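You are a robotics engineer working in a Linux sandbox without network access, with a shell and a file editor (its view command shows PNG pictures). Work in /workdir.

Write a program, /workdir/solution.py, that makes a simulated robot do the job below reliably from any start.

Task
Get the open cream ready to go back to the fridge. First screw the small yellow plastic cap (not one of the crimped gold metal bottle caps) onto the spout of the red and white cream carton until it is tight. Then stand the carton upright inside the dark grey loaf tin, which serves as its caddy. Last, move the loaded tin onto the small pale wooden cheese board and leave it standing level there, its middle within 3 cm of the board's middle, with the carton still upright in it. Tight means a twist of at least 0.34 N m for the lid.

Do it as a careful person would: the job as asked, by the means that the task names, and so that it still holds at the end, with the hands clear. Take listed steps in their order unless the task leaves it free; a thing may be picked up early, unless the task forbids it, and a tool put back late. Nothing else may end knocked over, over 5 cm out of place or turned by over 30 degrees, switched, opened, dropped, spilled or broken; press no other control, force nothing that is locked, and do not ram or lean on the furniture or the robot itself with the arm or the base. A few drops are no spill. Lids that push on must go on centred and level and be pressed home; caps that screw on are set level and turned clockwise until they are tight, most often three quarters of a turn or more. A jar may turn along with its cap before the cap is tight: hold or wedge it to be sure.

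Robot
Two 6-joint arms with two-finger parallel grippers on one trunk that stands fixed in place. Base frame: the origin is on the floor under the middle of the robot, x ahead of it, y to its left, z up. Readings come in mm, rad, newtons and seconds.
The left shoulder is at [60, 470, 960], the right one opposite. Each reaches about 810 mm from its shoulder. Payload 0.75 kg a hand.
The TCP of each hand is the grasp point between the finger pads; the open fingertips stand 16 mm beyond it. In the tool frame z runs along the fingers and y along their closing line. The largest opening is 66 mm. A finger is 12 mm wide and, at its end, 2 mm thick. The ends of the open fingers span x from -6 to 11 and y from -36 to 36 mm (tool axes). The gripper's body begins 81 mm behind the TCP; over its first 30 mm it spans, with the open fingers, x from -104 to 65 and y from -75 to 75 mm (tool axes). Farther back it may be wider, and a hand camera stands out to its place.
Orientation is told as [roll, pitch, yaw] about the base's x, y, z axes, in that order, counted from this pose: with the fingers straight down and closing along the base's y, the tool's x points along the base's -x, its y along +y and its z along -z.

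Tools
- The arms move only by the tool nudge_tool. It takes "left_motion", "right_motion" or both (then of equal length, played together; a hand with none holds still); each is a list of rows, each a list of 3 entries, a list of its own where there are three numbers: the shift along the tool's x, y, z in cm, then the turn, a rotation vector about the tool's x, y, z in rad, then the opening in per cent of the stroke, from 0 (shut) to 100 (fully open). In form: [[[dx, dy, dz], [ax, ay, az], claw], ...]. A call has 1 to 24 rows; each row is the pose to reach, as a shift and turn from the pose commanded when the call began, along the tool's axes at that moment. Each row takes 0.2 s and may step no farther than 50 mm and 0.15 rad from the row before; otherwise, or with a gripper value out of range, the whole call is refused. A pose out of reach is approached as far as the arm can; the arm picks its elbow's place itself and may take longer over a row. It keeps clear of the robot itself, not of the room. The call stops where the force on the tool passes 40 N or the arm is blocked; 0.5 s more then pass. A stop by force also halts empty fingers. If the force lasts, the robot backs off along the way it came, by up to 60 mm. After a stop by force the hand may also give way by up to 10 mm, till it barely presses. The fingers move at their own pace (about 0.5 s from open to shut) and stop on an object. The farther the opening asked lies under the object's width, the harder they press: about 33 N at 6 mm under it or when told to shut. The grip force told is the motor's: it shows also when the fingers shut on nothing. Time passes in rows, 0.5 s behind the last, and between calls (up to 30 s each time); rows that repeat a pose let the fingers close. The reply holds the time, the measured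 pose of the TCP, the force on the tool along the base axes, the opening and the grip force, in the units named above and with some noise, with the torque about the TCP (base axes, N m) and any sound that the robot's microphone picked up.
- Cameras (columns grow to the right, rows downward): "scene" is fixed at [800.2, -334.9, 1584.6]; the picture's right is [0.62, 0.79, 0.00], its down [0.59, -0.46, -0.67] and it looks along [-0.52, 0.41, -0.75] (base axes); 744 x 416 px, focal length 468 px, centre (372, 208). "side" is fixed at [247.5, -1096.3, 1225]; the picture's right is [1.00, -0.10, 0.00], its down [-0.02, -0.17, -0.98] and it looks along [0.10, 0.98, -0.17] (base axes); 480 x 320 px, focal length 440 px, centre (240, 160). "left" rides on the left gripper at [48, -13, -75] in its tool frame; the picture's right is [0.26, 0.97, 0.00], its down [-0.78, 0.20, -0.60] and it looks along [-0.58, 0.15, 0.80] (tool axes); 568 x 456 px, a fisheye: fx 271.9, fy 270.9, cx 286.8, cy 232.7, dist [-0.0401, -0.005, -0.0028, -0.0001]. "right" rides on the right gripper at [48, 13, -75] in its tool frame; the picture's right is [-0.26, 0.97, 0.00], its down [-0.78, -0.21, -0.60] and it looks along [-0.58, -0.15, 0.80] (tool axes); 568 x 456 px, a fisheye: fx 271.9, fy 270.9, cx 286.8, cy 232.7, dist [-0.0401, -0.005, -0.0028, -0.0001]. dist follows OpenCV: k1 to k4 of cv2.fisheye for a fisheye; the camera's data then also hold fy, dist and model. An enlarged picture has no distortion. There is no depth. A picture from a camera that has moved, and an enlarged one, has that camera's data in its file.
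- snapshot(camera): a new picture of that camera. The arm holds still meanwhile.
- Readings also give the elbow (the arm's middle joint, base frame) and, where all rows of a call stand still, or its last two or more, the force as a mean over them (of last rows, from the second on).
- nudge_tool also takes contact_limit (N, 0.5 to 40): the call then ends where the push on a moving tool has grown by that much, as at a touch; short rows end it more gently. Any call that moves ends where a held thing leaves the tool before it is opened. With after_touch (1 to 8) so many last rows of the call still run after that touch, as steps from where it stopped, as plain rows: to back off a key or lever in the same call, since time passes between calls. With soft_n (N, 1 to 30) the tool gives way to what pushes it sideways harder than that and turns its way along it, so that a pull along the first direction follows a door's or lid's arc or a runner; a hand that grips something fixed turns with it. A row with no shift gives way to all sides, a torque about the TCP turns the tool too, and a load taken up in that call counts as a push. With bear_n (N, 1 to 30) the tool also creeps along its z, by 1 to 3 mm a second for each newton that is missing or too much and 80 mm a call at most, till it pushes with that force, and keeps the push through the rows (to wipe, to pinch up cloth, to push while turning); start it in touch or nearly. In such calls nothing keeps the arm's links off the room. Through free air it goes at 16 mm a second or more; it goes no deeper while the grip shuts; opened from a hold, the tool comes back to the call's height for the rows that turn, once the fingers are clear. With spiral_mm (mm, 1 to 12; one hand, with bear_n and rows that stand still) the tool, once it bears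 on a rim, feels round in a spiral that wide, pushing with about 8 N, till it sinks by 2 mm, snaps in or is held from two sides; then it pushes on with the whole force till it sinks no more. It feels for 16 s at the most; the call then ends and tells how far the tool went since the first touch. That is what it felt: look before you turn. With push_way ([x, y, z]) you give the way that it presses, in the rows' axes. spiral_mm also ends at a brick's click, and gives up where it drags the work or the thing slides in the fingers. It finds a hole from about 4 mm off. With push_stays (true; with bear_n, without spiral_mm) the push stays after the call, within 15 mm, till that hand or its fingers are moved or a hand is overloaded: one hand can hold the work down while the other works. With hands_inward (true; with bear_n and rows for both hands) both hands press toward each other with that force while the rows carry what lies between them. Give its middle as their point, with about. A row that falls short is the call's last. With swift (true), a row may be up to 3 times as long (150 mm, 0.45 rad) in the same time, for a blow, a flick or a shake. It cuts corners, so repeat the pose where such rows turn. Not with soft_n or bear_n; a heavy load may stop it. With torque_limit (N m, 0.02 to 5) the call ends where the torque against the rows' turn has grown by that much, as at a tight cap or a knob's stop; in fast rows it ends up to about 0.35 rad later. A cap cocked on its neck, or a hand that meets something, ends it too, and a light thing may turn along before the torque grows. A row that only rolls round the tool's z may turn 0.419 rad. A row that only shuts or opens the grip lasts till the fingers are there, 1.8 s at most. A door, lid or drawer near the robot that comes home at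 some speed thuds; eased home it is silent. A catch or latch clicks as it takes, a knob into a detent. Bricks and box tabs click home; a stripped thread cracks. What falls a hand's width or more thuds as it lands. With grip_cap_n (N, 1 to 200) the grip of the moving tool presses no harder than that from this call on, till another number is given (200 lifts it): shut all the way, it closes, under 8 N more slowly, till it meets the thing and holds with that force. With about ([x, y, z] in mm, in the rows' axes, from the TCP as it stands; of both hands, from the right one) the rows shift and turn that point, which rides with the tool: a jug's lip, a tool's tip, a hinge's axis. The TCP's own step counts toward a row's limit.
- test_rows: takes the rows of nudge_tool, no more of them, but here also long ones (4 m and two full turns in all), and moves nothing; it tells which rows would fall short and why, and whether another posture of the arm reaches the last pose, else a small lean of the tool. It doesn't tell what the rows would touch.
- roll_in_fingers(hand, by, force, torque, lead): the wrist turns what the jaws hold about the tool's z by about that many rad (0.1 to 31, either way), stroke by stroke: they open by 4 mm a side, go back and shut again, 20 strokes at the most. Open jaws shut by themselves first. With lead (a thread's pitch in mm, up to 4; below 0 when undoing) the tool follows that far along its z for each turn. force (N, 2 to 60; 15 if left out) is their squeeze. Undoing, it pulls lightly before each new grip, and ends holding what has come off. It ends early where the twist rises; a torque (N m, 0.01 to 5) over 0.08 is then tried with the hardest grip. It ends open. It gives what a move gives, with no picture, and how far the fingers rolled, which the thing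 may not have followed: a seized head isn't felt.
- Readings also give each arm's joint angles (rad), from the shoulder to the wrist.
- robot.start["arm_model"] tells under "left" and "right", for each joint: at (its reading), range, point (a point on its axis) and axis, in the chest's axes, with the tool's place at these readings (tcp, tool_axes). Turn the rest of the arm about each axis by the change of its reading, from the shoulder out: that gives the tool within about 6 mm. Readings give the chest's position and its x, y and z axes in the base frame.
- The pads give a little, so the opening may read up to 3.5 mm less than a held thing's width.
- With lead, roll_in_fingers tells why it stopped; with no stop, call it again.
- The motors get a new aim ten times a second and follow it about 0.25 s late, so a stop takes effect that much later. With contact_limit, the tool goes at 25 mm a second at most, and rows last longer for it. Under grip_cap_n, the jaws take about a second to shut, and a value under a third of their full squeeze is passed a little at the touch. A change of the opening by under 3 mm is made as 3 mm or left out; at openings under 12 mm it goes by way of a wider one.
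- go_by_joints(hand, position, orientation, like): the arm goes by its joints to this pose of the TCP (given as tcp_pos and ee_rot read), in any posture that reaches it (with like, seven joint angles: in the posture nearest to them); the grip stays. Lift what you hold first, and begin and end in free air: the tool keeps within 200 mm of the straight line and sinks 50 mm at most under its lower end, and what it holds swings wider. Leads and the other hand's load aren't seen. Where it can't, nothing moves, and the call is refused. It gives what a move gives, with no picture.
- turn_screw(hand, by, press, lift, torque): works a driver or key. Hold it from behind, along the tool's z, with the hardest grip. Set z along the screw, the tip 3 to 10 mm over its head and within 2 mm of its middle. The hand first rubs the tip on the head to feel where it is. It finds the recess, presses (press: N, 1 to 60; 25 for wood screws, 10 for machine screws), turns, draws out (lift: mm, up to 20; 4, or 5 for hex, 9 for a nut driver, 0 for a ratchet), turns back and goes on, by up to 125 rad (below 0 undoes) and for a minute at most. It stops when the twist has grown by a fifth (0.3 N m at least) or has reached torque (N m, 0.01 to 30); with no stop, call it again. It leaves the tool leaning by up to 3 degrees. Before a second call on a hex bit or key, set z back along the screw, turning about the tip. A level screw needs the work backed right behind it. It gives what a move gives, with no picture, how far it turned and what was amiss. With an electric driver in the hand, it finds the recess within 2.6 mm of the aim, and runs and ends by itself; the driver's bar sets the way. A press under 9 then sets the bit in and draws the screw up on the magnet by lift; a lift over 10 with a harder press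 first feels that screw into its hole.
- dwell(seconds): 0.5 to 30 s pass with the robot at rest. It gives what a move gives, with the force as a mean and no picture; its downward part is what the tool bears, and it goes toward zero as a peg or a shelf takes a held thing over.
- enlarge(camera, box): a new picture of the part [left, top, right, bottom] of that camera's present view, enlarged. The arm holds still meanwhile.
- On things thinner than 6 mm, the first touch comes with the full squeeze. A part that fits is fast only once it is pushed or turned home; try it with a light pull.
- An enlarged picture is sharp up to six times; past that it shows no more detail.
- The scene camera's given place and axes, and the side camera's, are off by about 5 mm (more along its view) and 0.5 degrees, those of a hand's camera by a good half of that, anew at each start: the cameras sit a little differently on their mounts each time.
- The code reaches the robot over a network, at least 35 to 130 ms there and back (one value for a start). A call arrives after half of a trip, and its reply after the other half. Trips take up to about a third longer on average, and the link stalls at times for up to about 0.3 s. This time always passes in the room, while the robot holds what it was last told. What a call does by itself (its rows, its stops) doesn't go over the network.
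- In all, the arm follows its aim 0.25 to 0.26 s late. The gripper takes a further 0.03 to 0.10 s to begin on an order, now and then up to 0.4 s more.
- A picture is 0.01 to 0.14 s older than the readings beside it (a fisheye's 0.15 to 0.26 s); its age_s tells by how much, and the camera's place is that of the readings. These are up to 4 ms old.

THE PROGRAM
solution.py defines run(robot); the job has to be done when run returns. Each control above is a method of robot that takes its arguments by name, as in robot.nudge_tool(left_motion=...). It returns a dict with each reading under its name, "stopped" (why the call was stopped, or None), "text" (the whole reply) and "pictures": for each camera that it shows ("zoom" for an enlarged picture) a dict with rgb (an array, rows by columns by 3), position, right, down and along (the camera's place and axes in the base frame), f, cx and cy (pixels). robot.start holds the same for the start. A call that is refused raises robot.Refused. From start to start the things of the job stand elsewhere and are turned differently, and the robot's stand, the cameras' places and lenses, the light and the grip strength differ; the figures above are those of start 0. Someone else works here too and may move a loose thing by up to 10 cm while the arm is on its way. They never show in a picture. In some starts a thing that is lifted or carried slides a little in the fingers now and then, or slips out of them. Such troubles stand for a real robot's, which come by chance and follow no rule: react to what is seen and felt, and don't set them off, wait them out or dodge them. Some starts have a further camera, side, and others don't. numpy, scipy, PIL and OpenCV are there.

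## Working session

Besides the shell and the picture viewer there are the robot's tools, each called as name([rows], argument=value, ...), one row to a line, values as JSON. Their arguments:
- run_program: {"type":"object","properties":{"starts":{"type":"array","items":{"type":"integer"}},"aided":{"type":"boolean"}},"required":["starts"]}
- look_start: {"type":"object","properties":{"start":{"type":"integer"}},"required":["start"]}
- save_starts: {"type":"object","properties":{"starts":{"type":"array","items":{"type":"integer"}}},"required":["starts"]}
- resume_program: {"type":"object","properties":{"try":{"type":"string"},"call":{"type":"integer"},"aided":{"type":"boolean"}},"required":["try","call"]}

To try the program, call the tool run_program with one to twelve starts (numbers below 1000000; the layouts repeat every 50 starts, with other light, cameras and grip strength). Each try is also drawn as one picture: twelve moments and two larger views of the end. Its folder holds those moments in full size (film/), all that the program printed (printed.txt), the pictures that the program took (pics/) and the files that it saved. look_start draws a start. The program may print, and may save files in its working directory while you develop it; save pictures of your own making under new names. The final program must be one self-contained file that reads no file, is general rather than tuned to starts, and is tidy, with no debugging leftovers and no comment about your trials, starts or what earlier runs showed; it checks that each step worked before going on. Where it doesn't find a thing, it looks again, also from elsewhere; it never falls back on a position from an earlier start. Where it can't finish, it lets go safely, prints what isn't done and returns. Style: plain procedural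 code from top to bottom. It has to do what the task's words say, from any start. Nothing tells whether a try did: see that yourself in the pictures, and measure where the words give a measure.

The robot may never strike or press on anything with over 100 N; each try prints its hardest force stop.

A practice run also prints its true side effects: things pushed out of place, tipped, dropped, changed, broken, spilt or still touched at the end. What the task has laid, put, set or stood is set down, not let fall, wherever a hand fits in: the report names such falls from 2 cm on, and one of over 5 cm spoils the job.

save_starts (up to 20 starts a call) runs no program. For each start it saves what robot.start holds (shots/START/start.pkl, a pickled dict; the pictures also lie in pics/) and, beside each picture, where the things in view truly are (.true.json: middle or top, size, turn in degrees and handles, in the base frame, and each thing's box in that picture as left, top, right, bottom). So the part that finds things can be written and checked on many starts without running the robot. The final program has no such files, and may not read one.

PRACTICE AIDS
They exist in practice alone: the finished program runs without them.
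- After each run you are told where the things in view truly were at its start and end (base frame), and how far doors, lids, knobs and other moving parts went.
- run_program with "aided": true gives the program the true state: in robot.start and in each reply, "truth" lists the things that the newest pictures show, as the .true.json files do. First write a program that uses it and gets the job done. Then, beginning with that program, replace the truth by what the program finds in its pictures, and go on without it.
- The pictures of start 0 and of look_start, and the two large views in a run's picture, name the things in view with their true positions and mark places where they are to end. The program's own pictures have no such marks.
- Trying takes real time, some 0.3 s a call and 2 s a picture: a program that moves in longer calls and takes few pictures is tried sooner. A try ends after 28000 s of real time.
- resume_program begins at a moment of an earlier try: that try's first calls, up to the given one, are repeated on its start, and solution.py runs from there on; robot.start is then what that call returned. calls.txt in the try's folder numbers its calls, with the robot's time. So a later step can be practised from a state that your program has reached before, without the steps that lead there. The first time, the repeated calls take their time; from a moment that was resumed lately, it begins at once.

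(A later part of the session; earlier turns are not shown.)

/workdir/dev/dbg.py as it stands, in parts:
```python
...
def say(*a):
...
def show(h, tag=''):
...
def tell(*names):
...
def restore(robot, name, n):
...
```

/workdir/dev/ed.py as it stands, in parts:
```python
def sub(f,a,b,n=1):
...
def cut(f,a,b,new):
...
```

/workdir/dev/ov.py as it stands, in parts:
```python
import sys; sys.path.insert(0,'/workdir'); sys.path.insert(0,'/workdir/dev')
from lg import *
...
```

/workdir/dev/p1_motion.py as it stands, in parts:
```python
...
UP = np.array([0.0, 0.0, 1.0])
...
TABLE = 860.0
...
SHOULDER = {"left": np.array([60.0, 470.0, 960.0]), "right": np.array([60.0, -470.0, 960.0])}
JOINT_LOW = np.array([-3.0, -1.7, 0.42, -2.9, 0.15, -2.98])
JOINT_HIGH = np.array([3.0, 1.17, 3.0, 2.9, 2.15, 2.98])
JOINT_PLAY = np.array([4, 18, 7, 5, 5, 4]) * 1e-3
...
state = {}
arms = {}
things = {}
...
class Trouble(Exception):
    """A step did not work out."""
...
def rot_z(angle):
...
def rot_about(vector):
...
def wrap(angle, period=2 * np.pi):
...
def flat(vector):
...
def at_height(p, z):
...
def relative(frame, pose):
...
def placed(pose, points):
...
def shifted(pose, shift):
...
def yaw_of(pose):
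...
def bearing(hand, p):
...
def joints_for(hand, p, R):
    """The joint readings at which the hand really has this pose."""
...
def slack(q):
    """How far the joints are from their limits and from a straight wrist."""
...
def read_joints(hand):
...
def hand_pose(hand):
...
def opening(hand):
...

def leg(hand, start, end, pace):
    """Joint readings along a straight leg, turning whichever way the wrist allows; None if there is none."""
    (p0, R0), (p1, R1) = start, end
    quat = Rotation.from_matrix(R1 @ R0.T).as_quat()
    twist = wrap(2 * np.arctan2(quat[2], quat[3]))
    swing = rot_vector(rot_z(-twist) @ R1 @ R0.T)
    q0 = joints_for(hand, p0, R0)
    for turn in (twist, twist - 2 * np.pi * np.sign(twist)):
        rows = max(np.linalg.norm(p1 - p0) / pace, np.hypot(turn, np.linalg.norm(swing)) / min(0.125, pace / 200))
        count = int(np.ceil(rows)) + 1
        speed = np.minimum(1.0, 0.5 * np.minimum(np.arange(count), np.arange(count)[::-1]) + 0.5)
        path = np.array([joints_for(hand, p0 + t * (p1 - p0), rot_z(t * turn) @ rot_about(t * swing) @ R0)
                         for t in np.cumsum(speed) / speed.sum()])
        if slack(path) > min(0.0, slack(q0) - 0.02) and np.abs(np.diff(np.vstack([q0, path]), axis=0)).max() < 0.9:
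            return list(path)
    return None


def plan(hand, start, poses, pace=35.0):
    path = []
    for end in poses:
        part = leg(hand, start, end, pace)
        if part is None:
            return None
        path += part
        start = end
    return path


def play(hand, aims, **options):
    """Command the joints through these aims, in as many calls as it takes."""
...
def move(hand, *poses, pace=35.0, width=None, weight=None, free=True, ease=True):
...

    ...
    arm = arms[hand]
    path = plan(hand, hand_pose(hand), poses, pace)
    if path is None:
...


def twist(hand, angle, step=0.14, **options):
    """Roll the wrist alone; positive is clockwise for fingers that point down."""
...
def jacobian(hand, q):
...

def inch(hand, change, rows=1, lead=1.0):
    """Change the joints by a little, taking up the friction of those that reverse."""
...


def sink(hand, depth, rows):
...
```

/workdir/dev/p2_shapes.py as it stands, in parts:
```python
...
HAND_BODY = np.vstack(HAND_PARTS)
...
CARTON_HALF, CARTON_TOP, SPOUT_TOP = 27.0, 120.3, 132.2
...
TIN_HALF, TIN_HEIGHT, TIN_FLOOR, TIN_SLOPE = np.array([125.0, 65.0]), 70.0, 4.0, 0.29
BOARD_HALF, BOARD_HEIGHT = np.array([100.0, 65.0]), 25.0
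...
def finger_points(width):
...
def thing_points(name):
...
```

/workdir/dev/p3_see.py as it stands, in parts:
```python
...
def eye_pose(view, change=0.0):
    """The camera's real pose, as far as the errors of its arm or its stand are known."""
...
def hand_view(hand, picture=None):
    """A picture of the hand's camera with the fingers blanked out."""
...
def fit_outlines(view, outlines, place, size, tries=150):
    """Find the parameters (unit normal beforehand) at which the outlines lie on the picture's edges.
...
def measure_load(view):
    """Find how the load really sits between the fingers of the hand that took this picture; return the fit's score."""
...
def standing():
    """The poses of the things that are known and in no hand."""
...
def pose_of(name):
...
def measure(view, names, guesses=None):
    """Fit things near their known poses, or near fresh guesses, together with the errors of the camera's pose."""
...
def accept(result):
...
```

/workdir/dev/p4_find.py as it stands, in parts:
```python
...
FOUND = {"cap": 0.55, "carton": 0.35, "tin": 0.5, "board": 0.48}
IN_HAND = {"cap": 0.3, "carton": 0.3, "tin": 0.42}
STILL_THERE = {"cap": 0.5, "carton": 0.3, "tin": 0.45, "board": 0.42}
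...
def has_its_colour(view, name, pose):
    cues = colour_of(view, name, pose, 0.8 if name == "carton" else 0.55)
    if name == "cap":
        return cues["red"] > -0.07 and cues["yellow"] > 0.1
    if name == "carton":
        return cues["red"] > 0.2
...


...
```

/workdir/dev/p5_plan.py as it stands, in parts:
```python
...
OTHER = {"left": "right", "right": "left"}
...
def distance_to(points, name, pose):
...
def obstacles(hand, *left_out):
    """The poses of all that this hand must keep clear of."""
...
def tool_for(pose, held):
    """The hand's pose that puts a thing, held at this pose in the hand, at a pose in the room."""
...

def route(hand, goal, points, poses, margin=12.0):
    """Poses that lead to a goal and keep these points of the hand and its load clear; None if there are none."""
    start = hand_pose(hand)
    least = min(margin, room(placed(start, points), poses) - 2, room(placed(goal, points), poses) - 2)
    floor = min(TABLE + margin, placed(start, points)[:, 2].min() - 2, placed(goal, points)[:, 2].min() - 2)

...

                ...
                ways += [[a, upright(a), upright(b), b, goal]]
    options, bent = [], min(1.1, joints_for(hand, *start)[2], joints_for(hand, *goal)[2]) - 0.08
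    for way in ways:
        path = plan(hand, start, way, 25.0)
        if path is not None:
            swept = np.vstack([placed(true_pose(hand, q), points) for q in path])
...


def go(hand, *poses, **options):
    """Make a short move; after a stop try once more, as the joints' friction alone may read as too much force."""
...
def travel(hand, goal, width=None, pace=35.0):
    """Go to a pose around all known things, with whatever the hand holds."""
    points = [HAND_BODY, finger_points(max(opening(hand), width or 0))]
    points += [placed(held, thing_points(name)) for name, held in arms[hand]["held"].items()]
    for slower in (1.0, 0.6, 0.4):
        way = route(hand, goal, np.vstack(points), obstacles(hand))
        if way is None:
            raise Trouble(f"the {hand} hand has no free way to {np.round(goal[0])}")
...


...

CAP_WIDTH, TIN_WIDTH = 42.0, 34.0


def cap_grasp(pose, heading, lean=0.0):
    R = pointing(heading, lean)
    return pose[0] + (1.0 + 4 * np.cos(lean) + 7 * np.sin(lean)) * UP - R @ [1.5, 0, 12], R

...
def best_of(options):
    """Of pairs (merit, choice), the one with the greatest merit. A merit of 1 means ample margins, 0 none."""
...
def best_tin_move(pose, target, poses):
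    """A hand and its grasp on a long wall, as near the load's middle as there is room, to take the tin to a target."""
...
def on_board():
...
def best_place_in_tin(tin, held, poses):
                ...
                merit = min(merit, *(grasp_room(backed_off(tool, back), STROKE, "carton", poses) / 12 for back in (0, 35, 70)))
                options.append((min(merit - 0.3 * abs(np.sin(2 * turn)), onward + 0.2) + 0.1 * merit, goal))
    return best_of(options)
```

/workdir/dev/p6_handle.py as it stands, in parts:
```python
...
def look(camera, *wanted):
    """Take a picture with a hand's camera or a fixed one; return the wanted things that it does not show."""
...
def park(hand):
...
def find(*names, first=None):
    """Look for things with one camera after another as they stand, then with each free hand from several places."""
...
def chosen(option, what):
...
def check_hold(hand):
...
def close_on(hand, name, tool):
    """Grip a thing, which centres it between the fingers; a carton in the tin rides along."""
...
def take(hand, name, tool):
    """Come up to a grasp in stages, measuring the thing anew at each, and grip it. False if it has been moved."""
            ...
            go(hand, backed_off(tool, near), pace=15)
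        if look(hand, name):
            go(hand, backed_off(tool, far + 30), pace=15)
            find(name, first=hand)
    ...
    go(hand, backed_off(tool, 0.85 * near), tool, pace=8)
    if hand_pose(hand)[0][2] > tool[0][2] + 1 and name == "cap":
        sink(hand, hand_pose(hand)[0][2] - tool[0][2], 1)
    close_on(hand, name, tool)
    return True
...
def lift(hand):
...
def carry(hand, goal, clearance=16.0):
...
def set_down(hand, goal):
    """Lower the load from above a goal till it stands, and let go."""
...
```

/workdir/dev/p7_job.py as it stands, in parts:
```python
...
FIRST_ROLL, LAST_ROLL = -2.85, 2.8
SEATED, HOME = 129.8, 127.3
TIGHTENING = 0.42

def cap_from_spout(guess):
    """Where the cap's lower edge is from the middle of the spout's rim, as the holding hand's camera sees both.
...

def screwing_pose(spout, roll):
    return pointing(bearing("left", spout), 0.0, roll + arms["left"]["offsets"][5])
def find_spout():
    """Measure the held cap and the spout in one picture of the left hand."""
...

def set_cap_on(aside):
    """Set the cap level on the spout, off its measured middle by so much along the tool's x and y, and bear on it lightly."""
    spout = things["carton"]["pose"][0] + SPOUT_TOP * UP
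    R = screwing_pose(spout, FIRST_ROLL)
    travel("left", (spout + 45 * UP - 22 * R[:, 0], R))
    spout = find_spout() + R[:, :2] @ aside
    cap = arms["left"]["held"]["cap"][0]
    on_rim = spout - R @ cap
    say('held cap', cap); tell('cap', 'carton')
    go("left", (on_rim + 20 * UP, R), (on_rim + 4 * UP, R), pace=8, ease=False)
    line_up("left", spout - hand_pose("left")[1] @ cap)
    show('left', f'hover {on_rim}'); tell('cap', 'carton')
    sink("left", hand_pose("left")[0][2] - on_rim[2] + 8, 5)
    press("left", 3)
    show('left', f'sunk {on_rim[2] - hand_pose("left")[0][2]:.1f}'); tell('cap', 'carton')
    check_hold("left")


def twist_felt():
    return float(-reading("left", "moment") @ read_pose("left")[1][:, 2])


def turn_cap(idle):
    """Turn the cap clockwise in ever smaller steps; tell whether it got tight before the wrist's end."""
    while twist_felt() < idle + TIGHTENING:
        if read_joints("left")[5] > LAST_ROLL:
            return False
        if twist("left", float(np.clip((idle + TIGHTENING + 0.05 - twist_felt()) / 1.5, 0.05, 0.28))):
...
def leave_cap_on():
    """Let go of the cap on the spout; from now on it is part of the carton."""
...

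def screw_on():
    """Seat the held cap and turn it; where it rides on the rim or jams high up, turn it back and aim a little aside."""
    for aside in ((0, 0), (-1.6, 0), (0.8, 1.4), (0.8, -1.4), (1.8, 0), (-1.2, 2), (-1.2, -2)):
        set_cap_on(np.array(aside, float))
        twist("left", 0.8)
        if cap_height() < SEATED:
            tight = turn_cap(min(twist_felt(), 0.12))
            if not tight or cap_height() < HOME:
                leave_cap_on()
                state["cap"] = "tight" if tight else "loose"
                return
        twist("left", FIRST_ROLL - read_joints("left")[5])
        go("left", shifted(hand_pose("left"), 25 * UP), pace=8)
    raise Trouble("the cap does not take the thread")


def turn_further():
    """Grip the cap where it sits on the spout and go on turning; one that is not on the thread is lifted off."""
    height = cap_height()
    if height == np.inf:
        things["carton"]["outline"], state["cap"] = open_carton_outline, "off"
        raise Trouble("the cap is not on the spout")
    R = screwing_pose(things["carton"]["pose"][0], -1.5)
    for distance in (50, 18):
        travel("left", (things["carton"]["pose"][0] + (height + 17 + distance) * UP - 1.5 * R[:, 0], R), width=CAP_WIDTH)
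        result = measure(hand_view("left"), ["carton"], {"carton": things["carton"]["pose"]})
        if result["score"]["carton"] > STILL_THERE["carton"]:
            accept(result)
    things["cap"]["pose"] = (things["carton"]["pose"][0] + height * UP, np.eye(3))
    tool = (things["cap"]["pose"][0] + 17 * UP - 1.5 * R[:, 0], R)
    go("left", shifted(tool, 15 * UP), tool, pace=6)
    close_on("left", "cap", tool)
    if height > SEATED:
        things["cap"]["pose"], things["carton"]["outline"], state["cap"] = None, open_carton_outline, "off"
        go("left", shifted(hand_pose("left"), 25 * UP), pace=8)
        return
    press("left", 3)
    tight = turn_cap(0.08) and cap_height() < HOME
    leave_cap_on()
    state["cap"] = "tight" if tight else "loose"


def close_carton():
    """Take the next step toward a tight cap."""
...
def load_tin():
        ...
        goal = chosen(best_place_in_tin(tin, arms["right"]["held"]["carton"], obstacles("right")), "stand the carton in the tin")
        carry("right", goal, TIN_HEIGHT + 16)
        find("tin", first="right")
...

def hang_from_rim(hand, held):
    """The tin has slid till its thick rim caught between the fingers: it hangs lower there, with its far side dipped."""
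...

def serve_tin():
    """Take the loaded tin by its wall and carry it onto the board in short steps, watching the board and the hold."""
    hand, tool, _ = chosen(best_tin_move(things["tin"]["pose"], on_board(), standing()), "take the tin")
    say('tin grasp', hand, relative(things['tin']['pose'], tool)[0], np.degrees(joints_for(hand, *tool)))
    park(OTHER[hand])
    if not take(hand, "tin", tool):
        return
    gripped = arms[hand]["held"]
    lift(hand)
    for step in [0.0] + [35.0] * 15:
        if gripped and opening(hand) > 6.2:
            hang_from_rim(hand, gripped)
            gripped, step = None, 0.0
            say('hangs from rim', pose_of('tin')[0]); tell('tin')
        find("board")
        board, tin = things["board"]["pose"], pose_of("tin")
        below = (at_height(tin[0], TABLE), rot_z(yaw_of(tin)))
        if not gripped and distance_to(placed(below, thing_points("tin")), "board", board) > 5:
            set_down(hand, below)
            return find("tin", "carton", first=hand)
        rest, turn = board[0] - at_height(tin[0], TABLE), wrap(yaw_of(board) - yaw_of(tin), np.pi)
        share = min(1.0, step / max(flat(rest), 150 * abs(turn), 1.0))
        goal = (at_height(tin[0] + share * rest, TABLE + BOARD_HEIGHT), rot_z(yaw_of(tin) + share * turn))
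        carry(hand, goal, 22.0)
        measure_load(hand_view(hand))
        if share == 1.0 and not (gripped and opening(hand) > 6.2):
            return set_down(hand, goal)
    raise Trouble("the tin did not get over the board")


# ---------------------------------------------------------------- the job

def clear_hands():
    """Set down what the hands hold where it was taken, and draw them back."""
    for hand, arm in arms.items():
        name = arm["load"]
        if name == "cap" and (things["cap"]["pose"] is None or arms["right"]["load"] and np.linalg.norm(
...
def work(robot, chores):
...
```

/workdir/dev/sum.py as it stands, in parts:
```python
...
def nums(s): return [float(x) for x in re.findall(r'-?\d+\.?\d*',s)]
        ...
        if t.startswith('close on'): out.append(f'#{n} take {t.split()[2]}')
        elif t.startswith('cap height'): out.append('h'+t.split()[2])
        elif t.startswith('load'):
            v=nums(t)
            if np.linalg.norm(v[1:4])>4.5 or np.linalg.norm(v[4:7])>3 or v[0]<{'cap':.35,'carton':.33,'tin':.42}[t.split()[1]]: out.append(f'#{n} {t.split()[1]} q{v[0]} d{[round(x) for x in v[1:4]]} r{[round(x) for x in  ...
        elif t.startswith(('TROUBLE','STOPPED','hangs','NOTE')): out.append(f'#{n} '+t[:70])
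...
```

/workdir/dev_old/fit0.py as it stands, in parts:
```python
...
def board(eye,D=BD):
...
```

View /workdir/v/a.jpg

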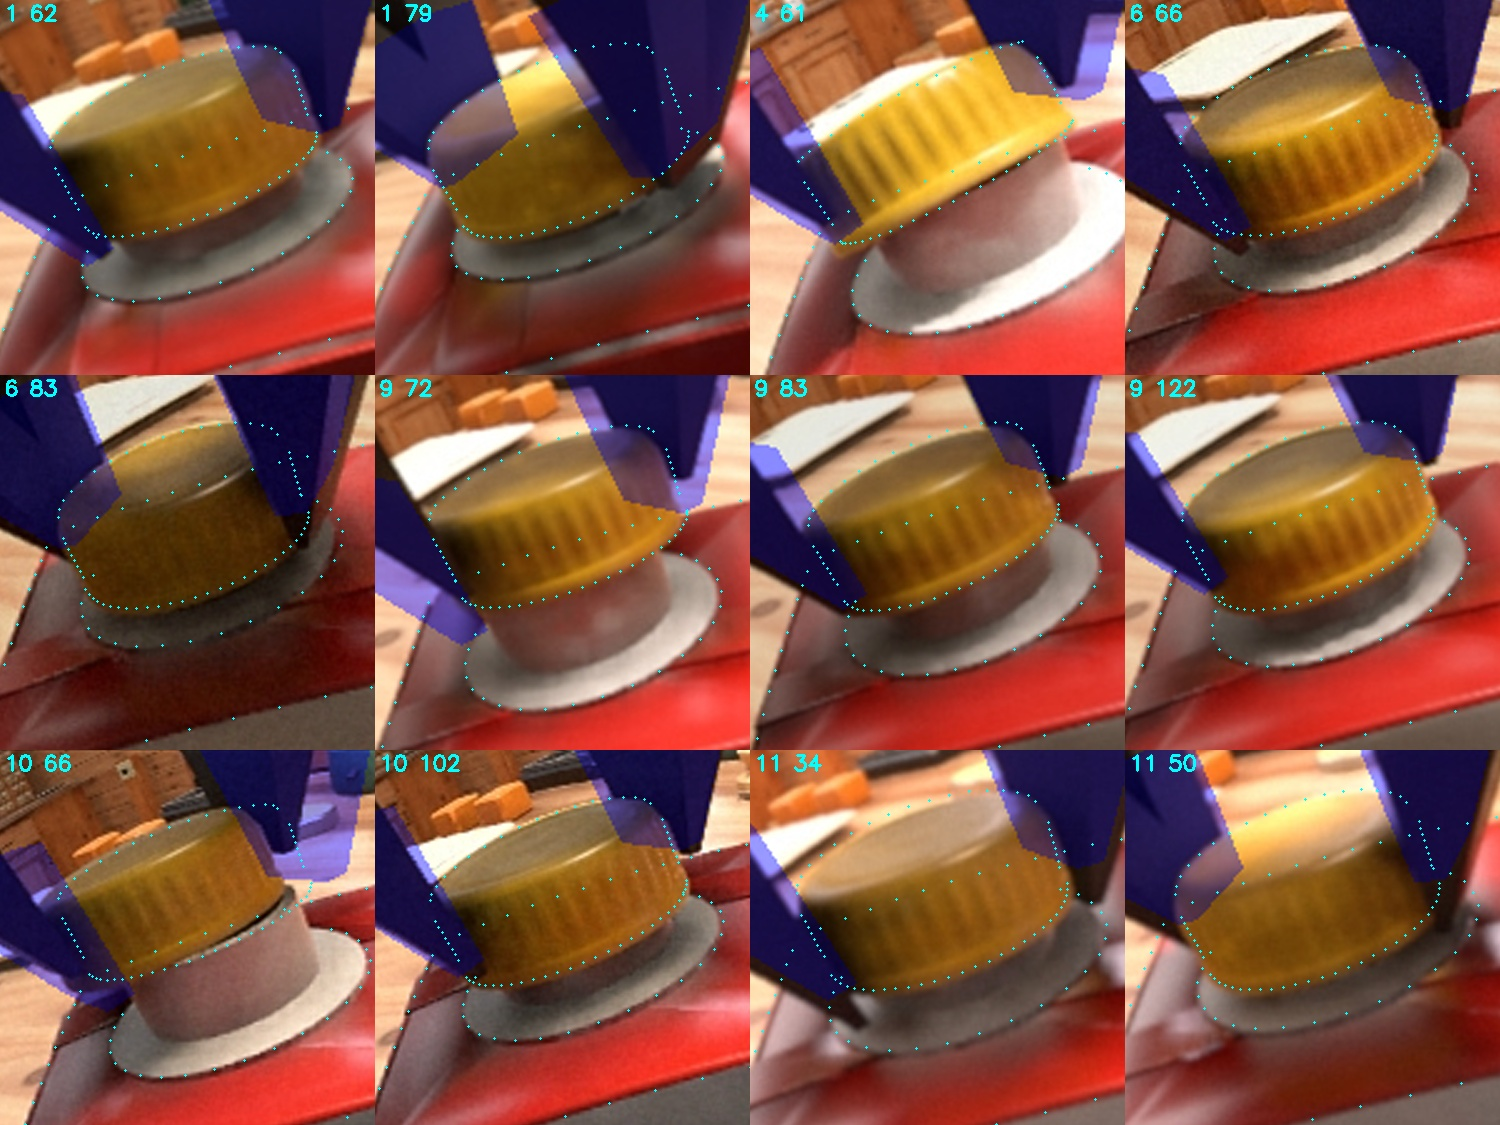

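```bash
cd /workdir; cat > /tmp/e5.py <<'E'
import sys; sys.path.insert(0,'/workdir/dev')
from ed import *
f='dev/p1_motion.py'
cut(f,'def inch(',None,'''def sink(hand, depth):
    """Lower the aim by the shoulder alone; what the hand cannot follow presses with about 1 N a millimetre."""
    arm, shoulder = arms[hand], np.eye(6)[1]
    start = arm["aim"] + (1 - arm["way"]) * JOINT_PLAY * shoulder
    arm["way"] = np.maximum(arm["way"], 2 * shoulder - 1)
    change, rows = shoulder * depth / flat(hand_pose(hand)[0] - SHOULDER[hand]), int(abs(depth) / 2) + 1
    return play(hand, [start + change * min(k + 1, rows) / rows for k in range(rows + 1)])


def line_up(hand, shift):
    """Shift the TCP sideways by the wrist alone, always coming from the same side so that its friction repeats."""
    arm, wrist, p = arms[hand], np.array([0, 0, 0, 1, 1, 0]), hand_pose(hand)[0] + shift
    for _ in range(3):
        goal = arm["aim"] + (1 - arm["way"]) * JOINT_PLAY * wrist
        goal[3:5] += np.linalg.solve(jacobian(hand, read_joints(hand))[:2, 3:5], (p - hand_pose(hand)[0])[:2])
        arm["way"] = np.maximum(arm["way"], 2 * wrist - 1)
        play(hand, [goal - back * JOINT_PLAY * wrist for back in (3.2, 3.2, 3.2, 1.2, 0.6, 0.0, 0.0)])
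        say('    line up', (hand_pose(hand)[0] - p) @ rot_z(bearing(hand, p)))
        if flat(p - hand_pose(hand)[0]) < 0.5:
            break
''')
sub(f,'''def leg(hand, start, end, pace):
    """Joint readings along a straight leg, turning whichever way the wrist allows; None if there is none."""''','''def leg(hand, start, end, pace, leeway):
    """Joint readings along a straight leg, turning whichever way the wrist allows; None if there is none.

    Joints that would pass their limits by less than the leeway stay at them."""''')
sub(f,'''        if slack(path) > min(0.0, slack(q0) - 0.02) and np.abs(np.diff(np.vstack([q0, path]), axis=0)).max() < 0.9:
            return list(path)''','''        if slack(path) > min(0.0, slack(q0) - 0.02) - leeway and np.abs(np.diff(np.vstack([q0, path]), axis=0)).max() < 0.9:
            return list(np.clip(path, np.minimum(JOINT_LOW, q0), np.maximum(JOINT_HIGH, q0)))''')
sub(f,'def plan(hand, start, poses, pace=35.0):','def plan(hand, start, poses, pace, leeway=0.0):')
sub(f,'leg(hand, start, end, pace)\n        if part','leg(hand, start, end, pace, leeway)\n        if part')
sub(f,'path = plan(hand, hand_pose(hand), poses, pace)','path = plan(hand, hand_pose(hand), poses, pace) or plan(hand, hand_pose(hand), poses, pace, 0.15)')

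f='dev/p4_find.py'
sub(f,'IN_HAND = {"cap": 0.3, "carton": 0.3, "tin": 0.42}','IN_HAND = {"cap": 0.3, "carton": 0.28, "tin": 0.28}')

f='dev/p5_plan.py'
sub(f,'R @ [1.5, 0, 12], R','R @ [0.5, 0, 12], R')
sub(f,'''def route(hand, goal, points, poses, margin=12.0):
    """Poses that lead to a goal and keep these points of the hand and its load clear; None if there are none."""
    start = hand_pose(hand)
''','''def route(hand, goal, width=0.0, margin=12.0):
    """Poses that lead to a goal and keep the hand and its load clear of all known things; None if there are none."""
    start, poses = hand_pose(hand), obstacles(hand)
    points = np.vstack([HAND_BODY, finger_points(max(opening(hand), width)),
                        *(placed(held, thing_points(name)) for name, held in arms[hand]["held"].items())])
''')
sub(f,'''    points = [HAND_BODY, finger_points(max(opening(hand), width or 0))]
    points += [placed(held, thing_points(name)) for name, held in arms[hand]["held"].items()]
    for slower in (1.0, 0.6, 0.4):
        way = route(hand, goal, np.vstack(points), obstacles(hand))
''','''    for slower in (1.0, 0.6, 0.4):
        way = route(hand, goal, width or 0.0)
''')
sub(f,'''    options, bent = [], min(1.1, joints_for(hand, *start)[2], joints_for(hand, *goal)[2]) - 0.08
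    for way in ways:
        path = plan(hand, start, way, 25.0)
''','''    options, bent = [], min(1.1, joints_for(hand, *start)[2], joints_for(hand, *goal)[2]) - 0.08
    for way in ways:
        path = plan(hand, start, way, 25.0, 0.15 * (len(way) == 1 and slack(joints_for(hand, *goal)) < 0))
''')
sub(f,'''onward + 0.2) + 0.1 * merit, goal))
    return best_of(options)''','''onward + 0.2) + 0.1 * merit, goal))
    options.sort(key=lambda option: -option[0])
    return next((option for option in options if route("right", shifted(tool_for(option[1], held), OVER_RIM * UP))), (-1.0, None))''')
sub(f,'CAP_WIDTH, TIN_WIDTH = 42.0, 34.0','CAP_WIDTH, TIN_WIDTH = 42.0, 34.0\nOVER_RIM = TIN_HEIGHT + 16')

f='dev/p6_handle.py'
sub(f,'''    if hand_pose(hand)[0][2] > tool[0][2] + 1 and name == "cap":
        sink(hand, hand_pose(hand)[0][2] - tool[0][2], 1)
''','''    if name == "cap":
        sink(hand, hand_pose(hand)[0][2] - tool[0][2] + 3.5)
''')
sub(f,'''        if look(hand, name):
            go(hand''','''        if all([look(camera, name) for camera in ["scene"] * (name == "tin") + [hand]]):
            go(hand''')

f='dev/p7_job.py'
sub(f,'SEATED, HOME = 129.8, 127.3','SEATED, HOME = -2.2, -5.3')
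cut(f,'def cap_from_spout','def screwing_pose','''def cap_from_spout(height):
    """Where the cap's lower edge is from the middle of the spout's rim, as the holding hand's camera sees both.

    It is looked for near this height, and the offset along the line of sight is left out. None if no cap shows."""
    view = hand_view("right")
    if measure_load(view) < IN_HAND["carton"]:
        raise Trouble("the carton does not sit in the hand as it should")
    p, R = pose_of("carton")
    spout = p + SPOUT_TOP * R[:, 2]
    sight = spout - eye_pose(view)[0]
    axes = rot_z(np.arctan2(sight[1], sight[0]))

    def place(x):
        return [relative(eye_pose(view), (spout + height * UP + axes @ (x[:3] * [0.5, 3.0, 3.5]),
                                          rot_about(axes[:, :2] @ (x[3:] * [0.07, 0.04])) @ R))]

    x, _, [score] = fit_outlines(view, [cap_side_outline], place, 5)
    say('cap from spout', 3 * x[1], height + 3.5 * x[2], 'along', 0.5 * x[0], 'tilt', float(np.degrees(0.07 * x[3])), 'q', score, 'axis', axes[:2, 1]); tell('cap', 'carton')
    state['dbg'] = None and (view, place(x), score)
    return height * UP + axes @ (x[:3] * [0.0, 3.0, 3.5]) if score > 0.2 else None


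def cap_height():
    offset = cap_from_spout(-3.0)
    return np.inf if offset is None else offset[2]


''')
cut(f,'def set_cap_on','def twist_felt','''def set_cap_on(aside):
    """Set the cap level on the spout, off its measured middle by so much along the tool's x and y, and bear on it lightly.

    The left hand's camera gives the aim; the right hand's corrects it just above the rim."""
    spout = things["carton"]["pose"][0] + SPOUT_TOP * UP
    R = screwing_pose(spout, FIRST_ROLL)
    travel("left", (spout + 45 * UP - 22 * R[:, 0], R))
    spout = find_spout()
    on_rim = spout - R @ arms["left"]["held"]["cap"][0]
    say('held cap', arms["left"]["held"]["cap"][0]); tell('cap', 'carton')
    go("left", (on_rim + 20 * UP, R), (on_rim + 5 * UP, R), pace=8, ease=False)
    line_up("left", spout - pose_of("cap")[0])
    gap = pose_of("cap")[0][2] - spout[2]
    for _ in range(3):
        offset = cap_from_spout(gap)
        if offset is None or flat(offset) < 0.7:
            break
        line_up("left", -offset)
    if aside.any():
        line_up("left", R[:, :2] @ aside)
    show('left', f'hover {on_rim}'); tell('cap', 'carton')
    sink("left", (gap if offset is None else offset[2]) + 11)
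    show('left', f'sunk {on_rim[2] - hand_pose("left")[0][2]:.1f}'); tell('cap', 'carton')
    check_hold("left")


''')
cut(f,'def screw_on','def close_carton','''def screw_on():
    """Seat the held cap and turn it; where it rides on the rim or jams high up, turn it back and aim anew."""
    for aside in ((0, 0), (0, 0), (0, 1.6), (0, -1.6), (1.6, 0), (-1.6, 0)):
        set_cap_on(np.array(aside, float))
        twist("left", 0.8)
        if cap_height() < SEATED:
            tight = turn_cap(min(twist_felt(), 0.12))
            if not tight or cap_height() < HOME:
                leave_cap_on()
                state["cap"] = "tight" if tight else "loose"
                return
        twist("left", FIRST_ROLL - 0.1 - read_joints("left")[5])
        go("left", shifted(hand_pose("left"), 25 * UP), pace=8)
        check_hold("left")
    raise Trouble("the cap does not take the thread")


def turn_further():
    """Grip the cap where it sits on the spout and go on turning; one that is not on the thread is lifted off."""
    height = cap_height()
    if height == np.inf:
        things["carton"]["outline"], state["cap"] = open_carton_outline, "off"
        raise Trouble("the cap is not on the spout")
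    R = screwing_pose(things["carton"]["pose"][0], -1.5)
    for distance in (50, 18):
        travel("left", (things["carton"]["pose"][0] + (SPOUT_TOP + height + 16 + distance) * UP - R[:, 0], R), width=CAP_WIDTH)
        result = measure(hand_view("left"), ["carton"], {"carton": things["carton"]["pose"]})
        if result["score"]["carton"] > STILL_THERE["carton"]:
            accept(result)
    things["cap"]["pose"] = (things["carton"]["pose"][0] + (SPOUT_TOP + height) * UP, np.eye(3))
    tool = (things["cap"]["pose"][0] + 16 * UP - R[:, 0], R)
    go("left", shifted(tool, 15 * UP), tool, pace=6, ease=False)
    line_up("left", tool[0] - hand_pose("left")[0])
    sink("left", hand_pose("left")[0][2] - tool[0][2])
    close_on("left", "cap", tool)
    if height > SEATED:
        things["cap"]["pose"], things["carton"]["outline"], state["cap"] = None, open_carton_outline, "off"
        go("left", shifted(hand_pose("left"), 25 * UP), pace=8)
        return
    sink("left", 4)
    tight = turn_cap(0.08) and cap_height() < HOME
    leave_cap_on()
    state["cap"] = "tight" if tight else "loose"


''')
sub(f,'carry("right", goal, TIN_HEIGHT + 16)','carry("right", goal, OVER_RIM)')
cut(f,'def hang_from_rim','# ---------------------------------------------------------------- the job','''def serve_tin():
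    """Take the loaded tin by its wall and carry it onto the board in short steps, watching the board and the hold.

    A wider opening tells that the tin has slid till its thick rim caught, where it hangs with its far side dipped:
    then it is set down for a new grip, or carried higher if it is over the board already."""
    hand, tool, _ = chosen(best_tin_move(things["tin"]["pose"], on_board(), standing()), "take the tin")
    say('tin grasp', hand, relative(things['tin']['pose'], tool)[0], np.degrees(joints_for(hand, *tool)))
    park(OTHER[hand])
    if not take(hand, "tin", tool):
        return
    gripped = arms[hand]["held"]
    lift(hand)
    step, hanging = 0.0, False
    for _ in range(20):
        if opening(hand) > 6.2 and not hanging:
            arms[hand]["held"] = {name: shifted(pose, -16 * gripped["tin"][1][:, 2]) for name, pose in gripped.items()}
            step, hanging = 0.0, True
            say('hangs from rim', pose_of('tin')[0]); tell('tin')
        find("board")
        board, (p, R) = things["board"]["pose"], pose_of("tin")
        below = (at_height(p, TABLE), rot_z(yaw_of((p, R))))
        rest, turn = board[0] - below[0], wrap(yaw_of(board) - yaw_of(below), np.pi)
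        if hanging and distance_to(placed(below, thing_points("tin")), "board", board) > 3:
            set_down(hand, below)
            return find("tin", "carton", first=hand)
        if step and max(flat(rest), 80 * abs(turn)) < 6:
            return set_down(hand, (board[0] + BOARD_HEIGHT * UP, rot_z(turn) @ below[1]))
        share = min(1.0, step / max(flat(rest), 150 * abs(turn), 1.0))
        carry(hand, (below[0] + share * rest + BOARD_HEIGHT * UP, rot_z(share * turn) @ below[1]), 42.0 if hanging else 22.0)
        if opening(hand) < 6.2 and not hanging:
            measure_load(hand_view(hand))
        step = 35.0
    raise Trouble("the tin did not get over the board")


''')
f='dev/sum.py'
sub(f,"elif t.startswith('cap height'): out.append('h'+t.split()[2])","elif t.startswith('cap from spout'): v=nums(t); out.append(f'({v[0]:.1f},{v[1]:.1f} q{v[4]})')")
sub(f,"'tin':.42","'tin':.28"); sub(f,"'carton':.33","'carton':.31")
E
python3 /tmp/e5.py; grep -n "press(\|inch(" dev/p[1-7]*; cat > dev/x10.py <<'E'


def run(robot):
    restore(robot, '023_start10', 49)
    work(robot, [])
E
sh b.sh dev/x10.py; grep -n "#4[5-9]\]\|#5[0-3]\]" runs/023_start10/trace.txt | cut -c1-140; sed -n 45,54p runs/023_start10/calls.txt
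```

```text
49:[87 #45] gripped r p [343.9  96.1 948.1] F [ 1.1  3.1 -0.5] M [0.08, 0.18, 0.2] o 53.70 g 16.10 q5 -65.53 
50:[87 #45]    TRUE carton [354, 108, 927] y-54 t0
51:[87 #46]   load carton 0.56 moved [ 0.5 -0.1  1.6] [-0.4  0.5 -0.3] tilt [-0.3 -0.4]
52:[93 #48]   seen left cap [419.6 189.2] 1 q0.64 e[-0.4 -0.8] board [526.  -70.6] 90 q0.81 e[ 1.  -0.6]
53:[95 #50]   seen left cap [419.9 189.1] 1 q0.60 e[-0.1 -0.9]
54:[98 #52] close on cap miss [-0.4  1.2  0.9]
55:[100 #53] gripped l p [419.2 190.9 877.7] F [ 7.  -3.1 15.5] M [0.52, 0.65, 0.03] o 26.20 g 33.10 q5 137.27 
56:[100 #53]    TRUE cap [420, 192, 866] y90 t0
45 87.0 s nudge_tool
46 87.1 s snapshot
47 92.7 s nudge_tool
48 92.8 s snapshot
49 94.9 s nudge_tool
50 95.0 s snapshot
51 97.2 s nudge_tool
52 98.2 s nudge_tool
53 99.7 s nudge_tool
54 105.6 s nudge_tool
```

```bash
cd /workdir; ls; ls dev; wc -l dev/p*.py; cat b.sh; cat dev/x10.py; cat dev/dbg.py
```

```text
b.sh
dev
dev_old
pics
runs
shots
solution.py
start0
tools.py
v
base.py
dbg.py
ed.py
lg.py
moved.py
ov.py
p1_motion.py
p2_shapes.py
p3_see.py
p4_find.py
p5_plan.py
p6_handle.py
p7_job.py
pics.py
sum.py
t10.py
t11.py
t12.py
t13.py
t14.py
t15.py
t16.py
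t17.py
t18.py
t19.py
t2.py
t20.py
t21.py
t22.py
t23.py
t24.py
t25.py
t26.py
t3.py
t4.py
t5.py
t6.py
t7.py
t8.py
t9.py
vis0.py
x10.py
x8.py
x9.py
xc.py
  295 dev/p1_motion.py
  142 dev/p2_shapes.py
  333 dev/p3_see.py
  106 dev/p4_find.py
  272 dev/p5_plan.py
  223 dev/p6_handle.py
  284 dev/p7_job.py
    9 dev/pics.py
 1664 total
cd /workdir; cat dev/p[1-7]_*.py "$@" dev/dbg.py > solution.py; python3 -c "import solution"


def run(robot):
    restore(robot, '023_start10', 49)
    work(robot, [])


# ---- development aids
import pickle, time, copy, traceback, sys
np.set_printoptions(precision=1, suppress=True, linewidth=200)
import os
REAL = {}
LOG = []
TXT = []
NAMES = {'cap': 'lid', 'carton': 'light cream carton', 'tin': 'loaf tin', 'board': 'cheese board'}
def say(*a):
    TXT.append(f"[{state['reply'].get('time_s', 0):.0f} #{getattr(state.get('robot'), 'n', 0)}] " + ' '.join(f'{x:.2f}' if isinstance(x, (float, np.floating)) else str(x) for x in a))
def show(h, tag=''):
    r = state['reply']
    say(tag, h[0], 'p', hand_pose(h)[0], 'F', reading(h, 'force'), 'M', r[h + '_moment'], 'o', opening(h), 'g', r[h + '_grasp_force'], 'q5', float(np.degrees(read_joints(h)[5])), 
        [l[:130] for l in r['text'].split('\n') if not l.startswith(('left', 'right', 'chest', 'time_s', 'stops so'))] or '')
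def truth_of(r, name):
    c = [t for t in r.get('truth', []) if t['name'] == NAMES[name] and 'centre' in t and t['centre'][0] < 760]
    return c[0] if c else None
def tell(*names):
    r = state['robot'].last
    x = [f"{n} {[int(v) for v in t['centre']]} y{t['yaw']:.0f} t{t['tilt']}" for n in names or NAMES for t in [truth_of(r, n)] if t]
    if x: say('   TRUE', *x)
def from_truth():
    for n in NAMES:
        t = truth_of(state['robot'].last, n)
        if t: put(n, (np.array([*t['centre'][:2], t['foot_top_z'][0]]), rot_z(np.radians(t['yaw']))), 5)
def snap():
    return copy.deepcopy(dict(arms=arms, cameras=cameras, things={n: dict(t, outline=t['outline'].__name__) for n, t in things.items()},
                              state={k: v for k, v in state.items() if k not in ('robot', 'reply')}))
def unsnap(s):
    s = copy.deepcopy(s); arms.update(s['arms']); cameras.clear(); cameras.update(s['cameras']); state.update(s['state'])
    things.update({n: dict(t, outline=globals()[t['outline']]) for n, t in s['things'].items()})
class Spy:
    def __init__(s, robot):
        s.r = robot; s.start = s.last = robot.start; s.Refused = robot.Refused; s.n = 0; s.keep('start', {}, robot.start, snap())
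    def keep(s, name, kw, r, before):
        r = dict(r); r['pictures'] = {c: dict(p, rgb=cv2.imencode('.jpg', p['rgb'], [cv2.IMWRITE_JPEG_QUALITY, 97, cv2.IMWRITE_JPEG_SAMPLING_FACTOR, cv2.IMWRITE_JPEG_SAMPLING_FACTOR_444])[1]) for c, p in r.get('pictures', {}).items()}
        LOG.append(dict(n=s.n, name=name, kw=kw, r=r, snap=before))
    def __getattr__(s, name):
        def call(**kw):
            before = snap(); t0 = os.times().elapsed; r = getattr(s.r, name)(**kw); REAL[name] = REAL.get(name, 0) + os.times().elapsed - t0; s.n += 1; s.last = r; s.keep(name, kw, r, before)
            if r.get('stopped'): say('STOPPED', str(r['stopped'])[:150])
            return r
        return call
_accept = accept
def accept(res):
    _accept(res); r = getattr(state['robot'], 'last', {})
    def one(n):
        t = truth_of(r, n); p = things[n]['pose']
        return f"{n} {p[0][:2]} {np.degrees(yaw_of(p)):.0f} q{res['score'][n]:.2f}" + (f" e{p[0][:2] - t['centre'][:2]}" if t else '')
    say('  seen', getattr(state['robot'], 'n', 0) and LOG[-1]['kw'].get('camera'), *[one(n) for n in res['score']])
_measure_load = measure_load
def measure_load(view):
    arm = view['owner']; a = arm['held'][arm['load']]; s = _measure_load(view); b = arm['held'][arm['load']]
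    say('  load', arm['load'], s, 'moved', b[0] - a[0], np.degrees(rot_vector(b[1] @ a[1].T)), 'tilt', np.degrees((hand_pose(view['hand'])[1] @ b[1])[:2, 2])); return s
_run = globals().get('run')
def run(robot):
    try: _run(Spy(robot))
    except Exception: TXT.append(traceback.format_exc()); print(traceback.format_exc()[-400:])
    finally:
        say('REAL', {k: int(v) for k, v in REAL.items()}, 'cpu', time.process_time())
        pickle.dump(LOG, open('log.pkl', 'wb')); open('trace.txt', 'w').write('\n'.join(TXT) + '\n')
def restore(robot, name, n):
    "the program's state just after call n"
    L = pickle.load(open(f'/workdir/runs/{name}/log.pkl', 'rb'))
    unsnap(([e for e in L if e['n'] > n][:1] or L[-1:])[0]['snap'])
    for h in arms: arms[h]['claw'] = [x for x in L if x['n'] <= n][-1]['snap']['arms'][h]['claw']
    state.update(robot=robot, reply=robot.start if 'left_opening' in robot.start else [x['r'] for x in L if x['n'] <= n and 'left_opening' in x['r']][-1]); robot.n = n
def zoom(robot, cam, P, half=70):
    pic = robot.start['pictures'].get(cam)
    if pic is None: return
    v = make_view(dict(pic, rgb=np.zeros((4, 4, 3), np.uint8))); v['owner'] = {'offsets': np.zeros(6)}; u, w = project(v, P)
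    W, H = (744, 416) if cam == 'scene' else (480, 320); b = half * H / W
    u = np.clip(u, half, W - half); w = np.clip(w, b, H - b)
    robot.enlarge(camera=cam, box=[int(u - half), int(w - b), int(u + half), int(w + b)])
```

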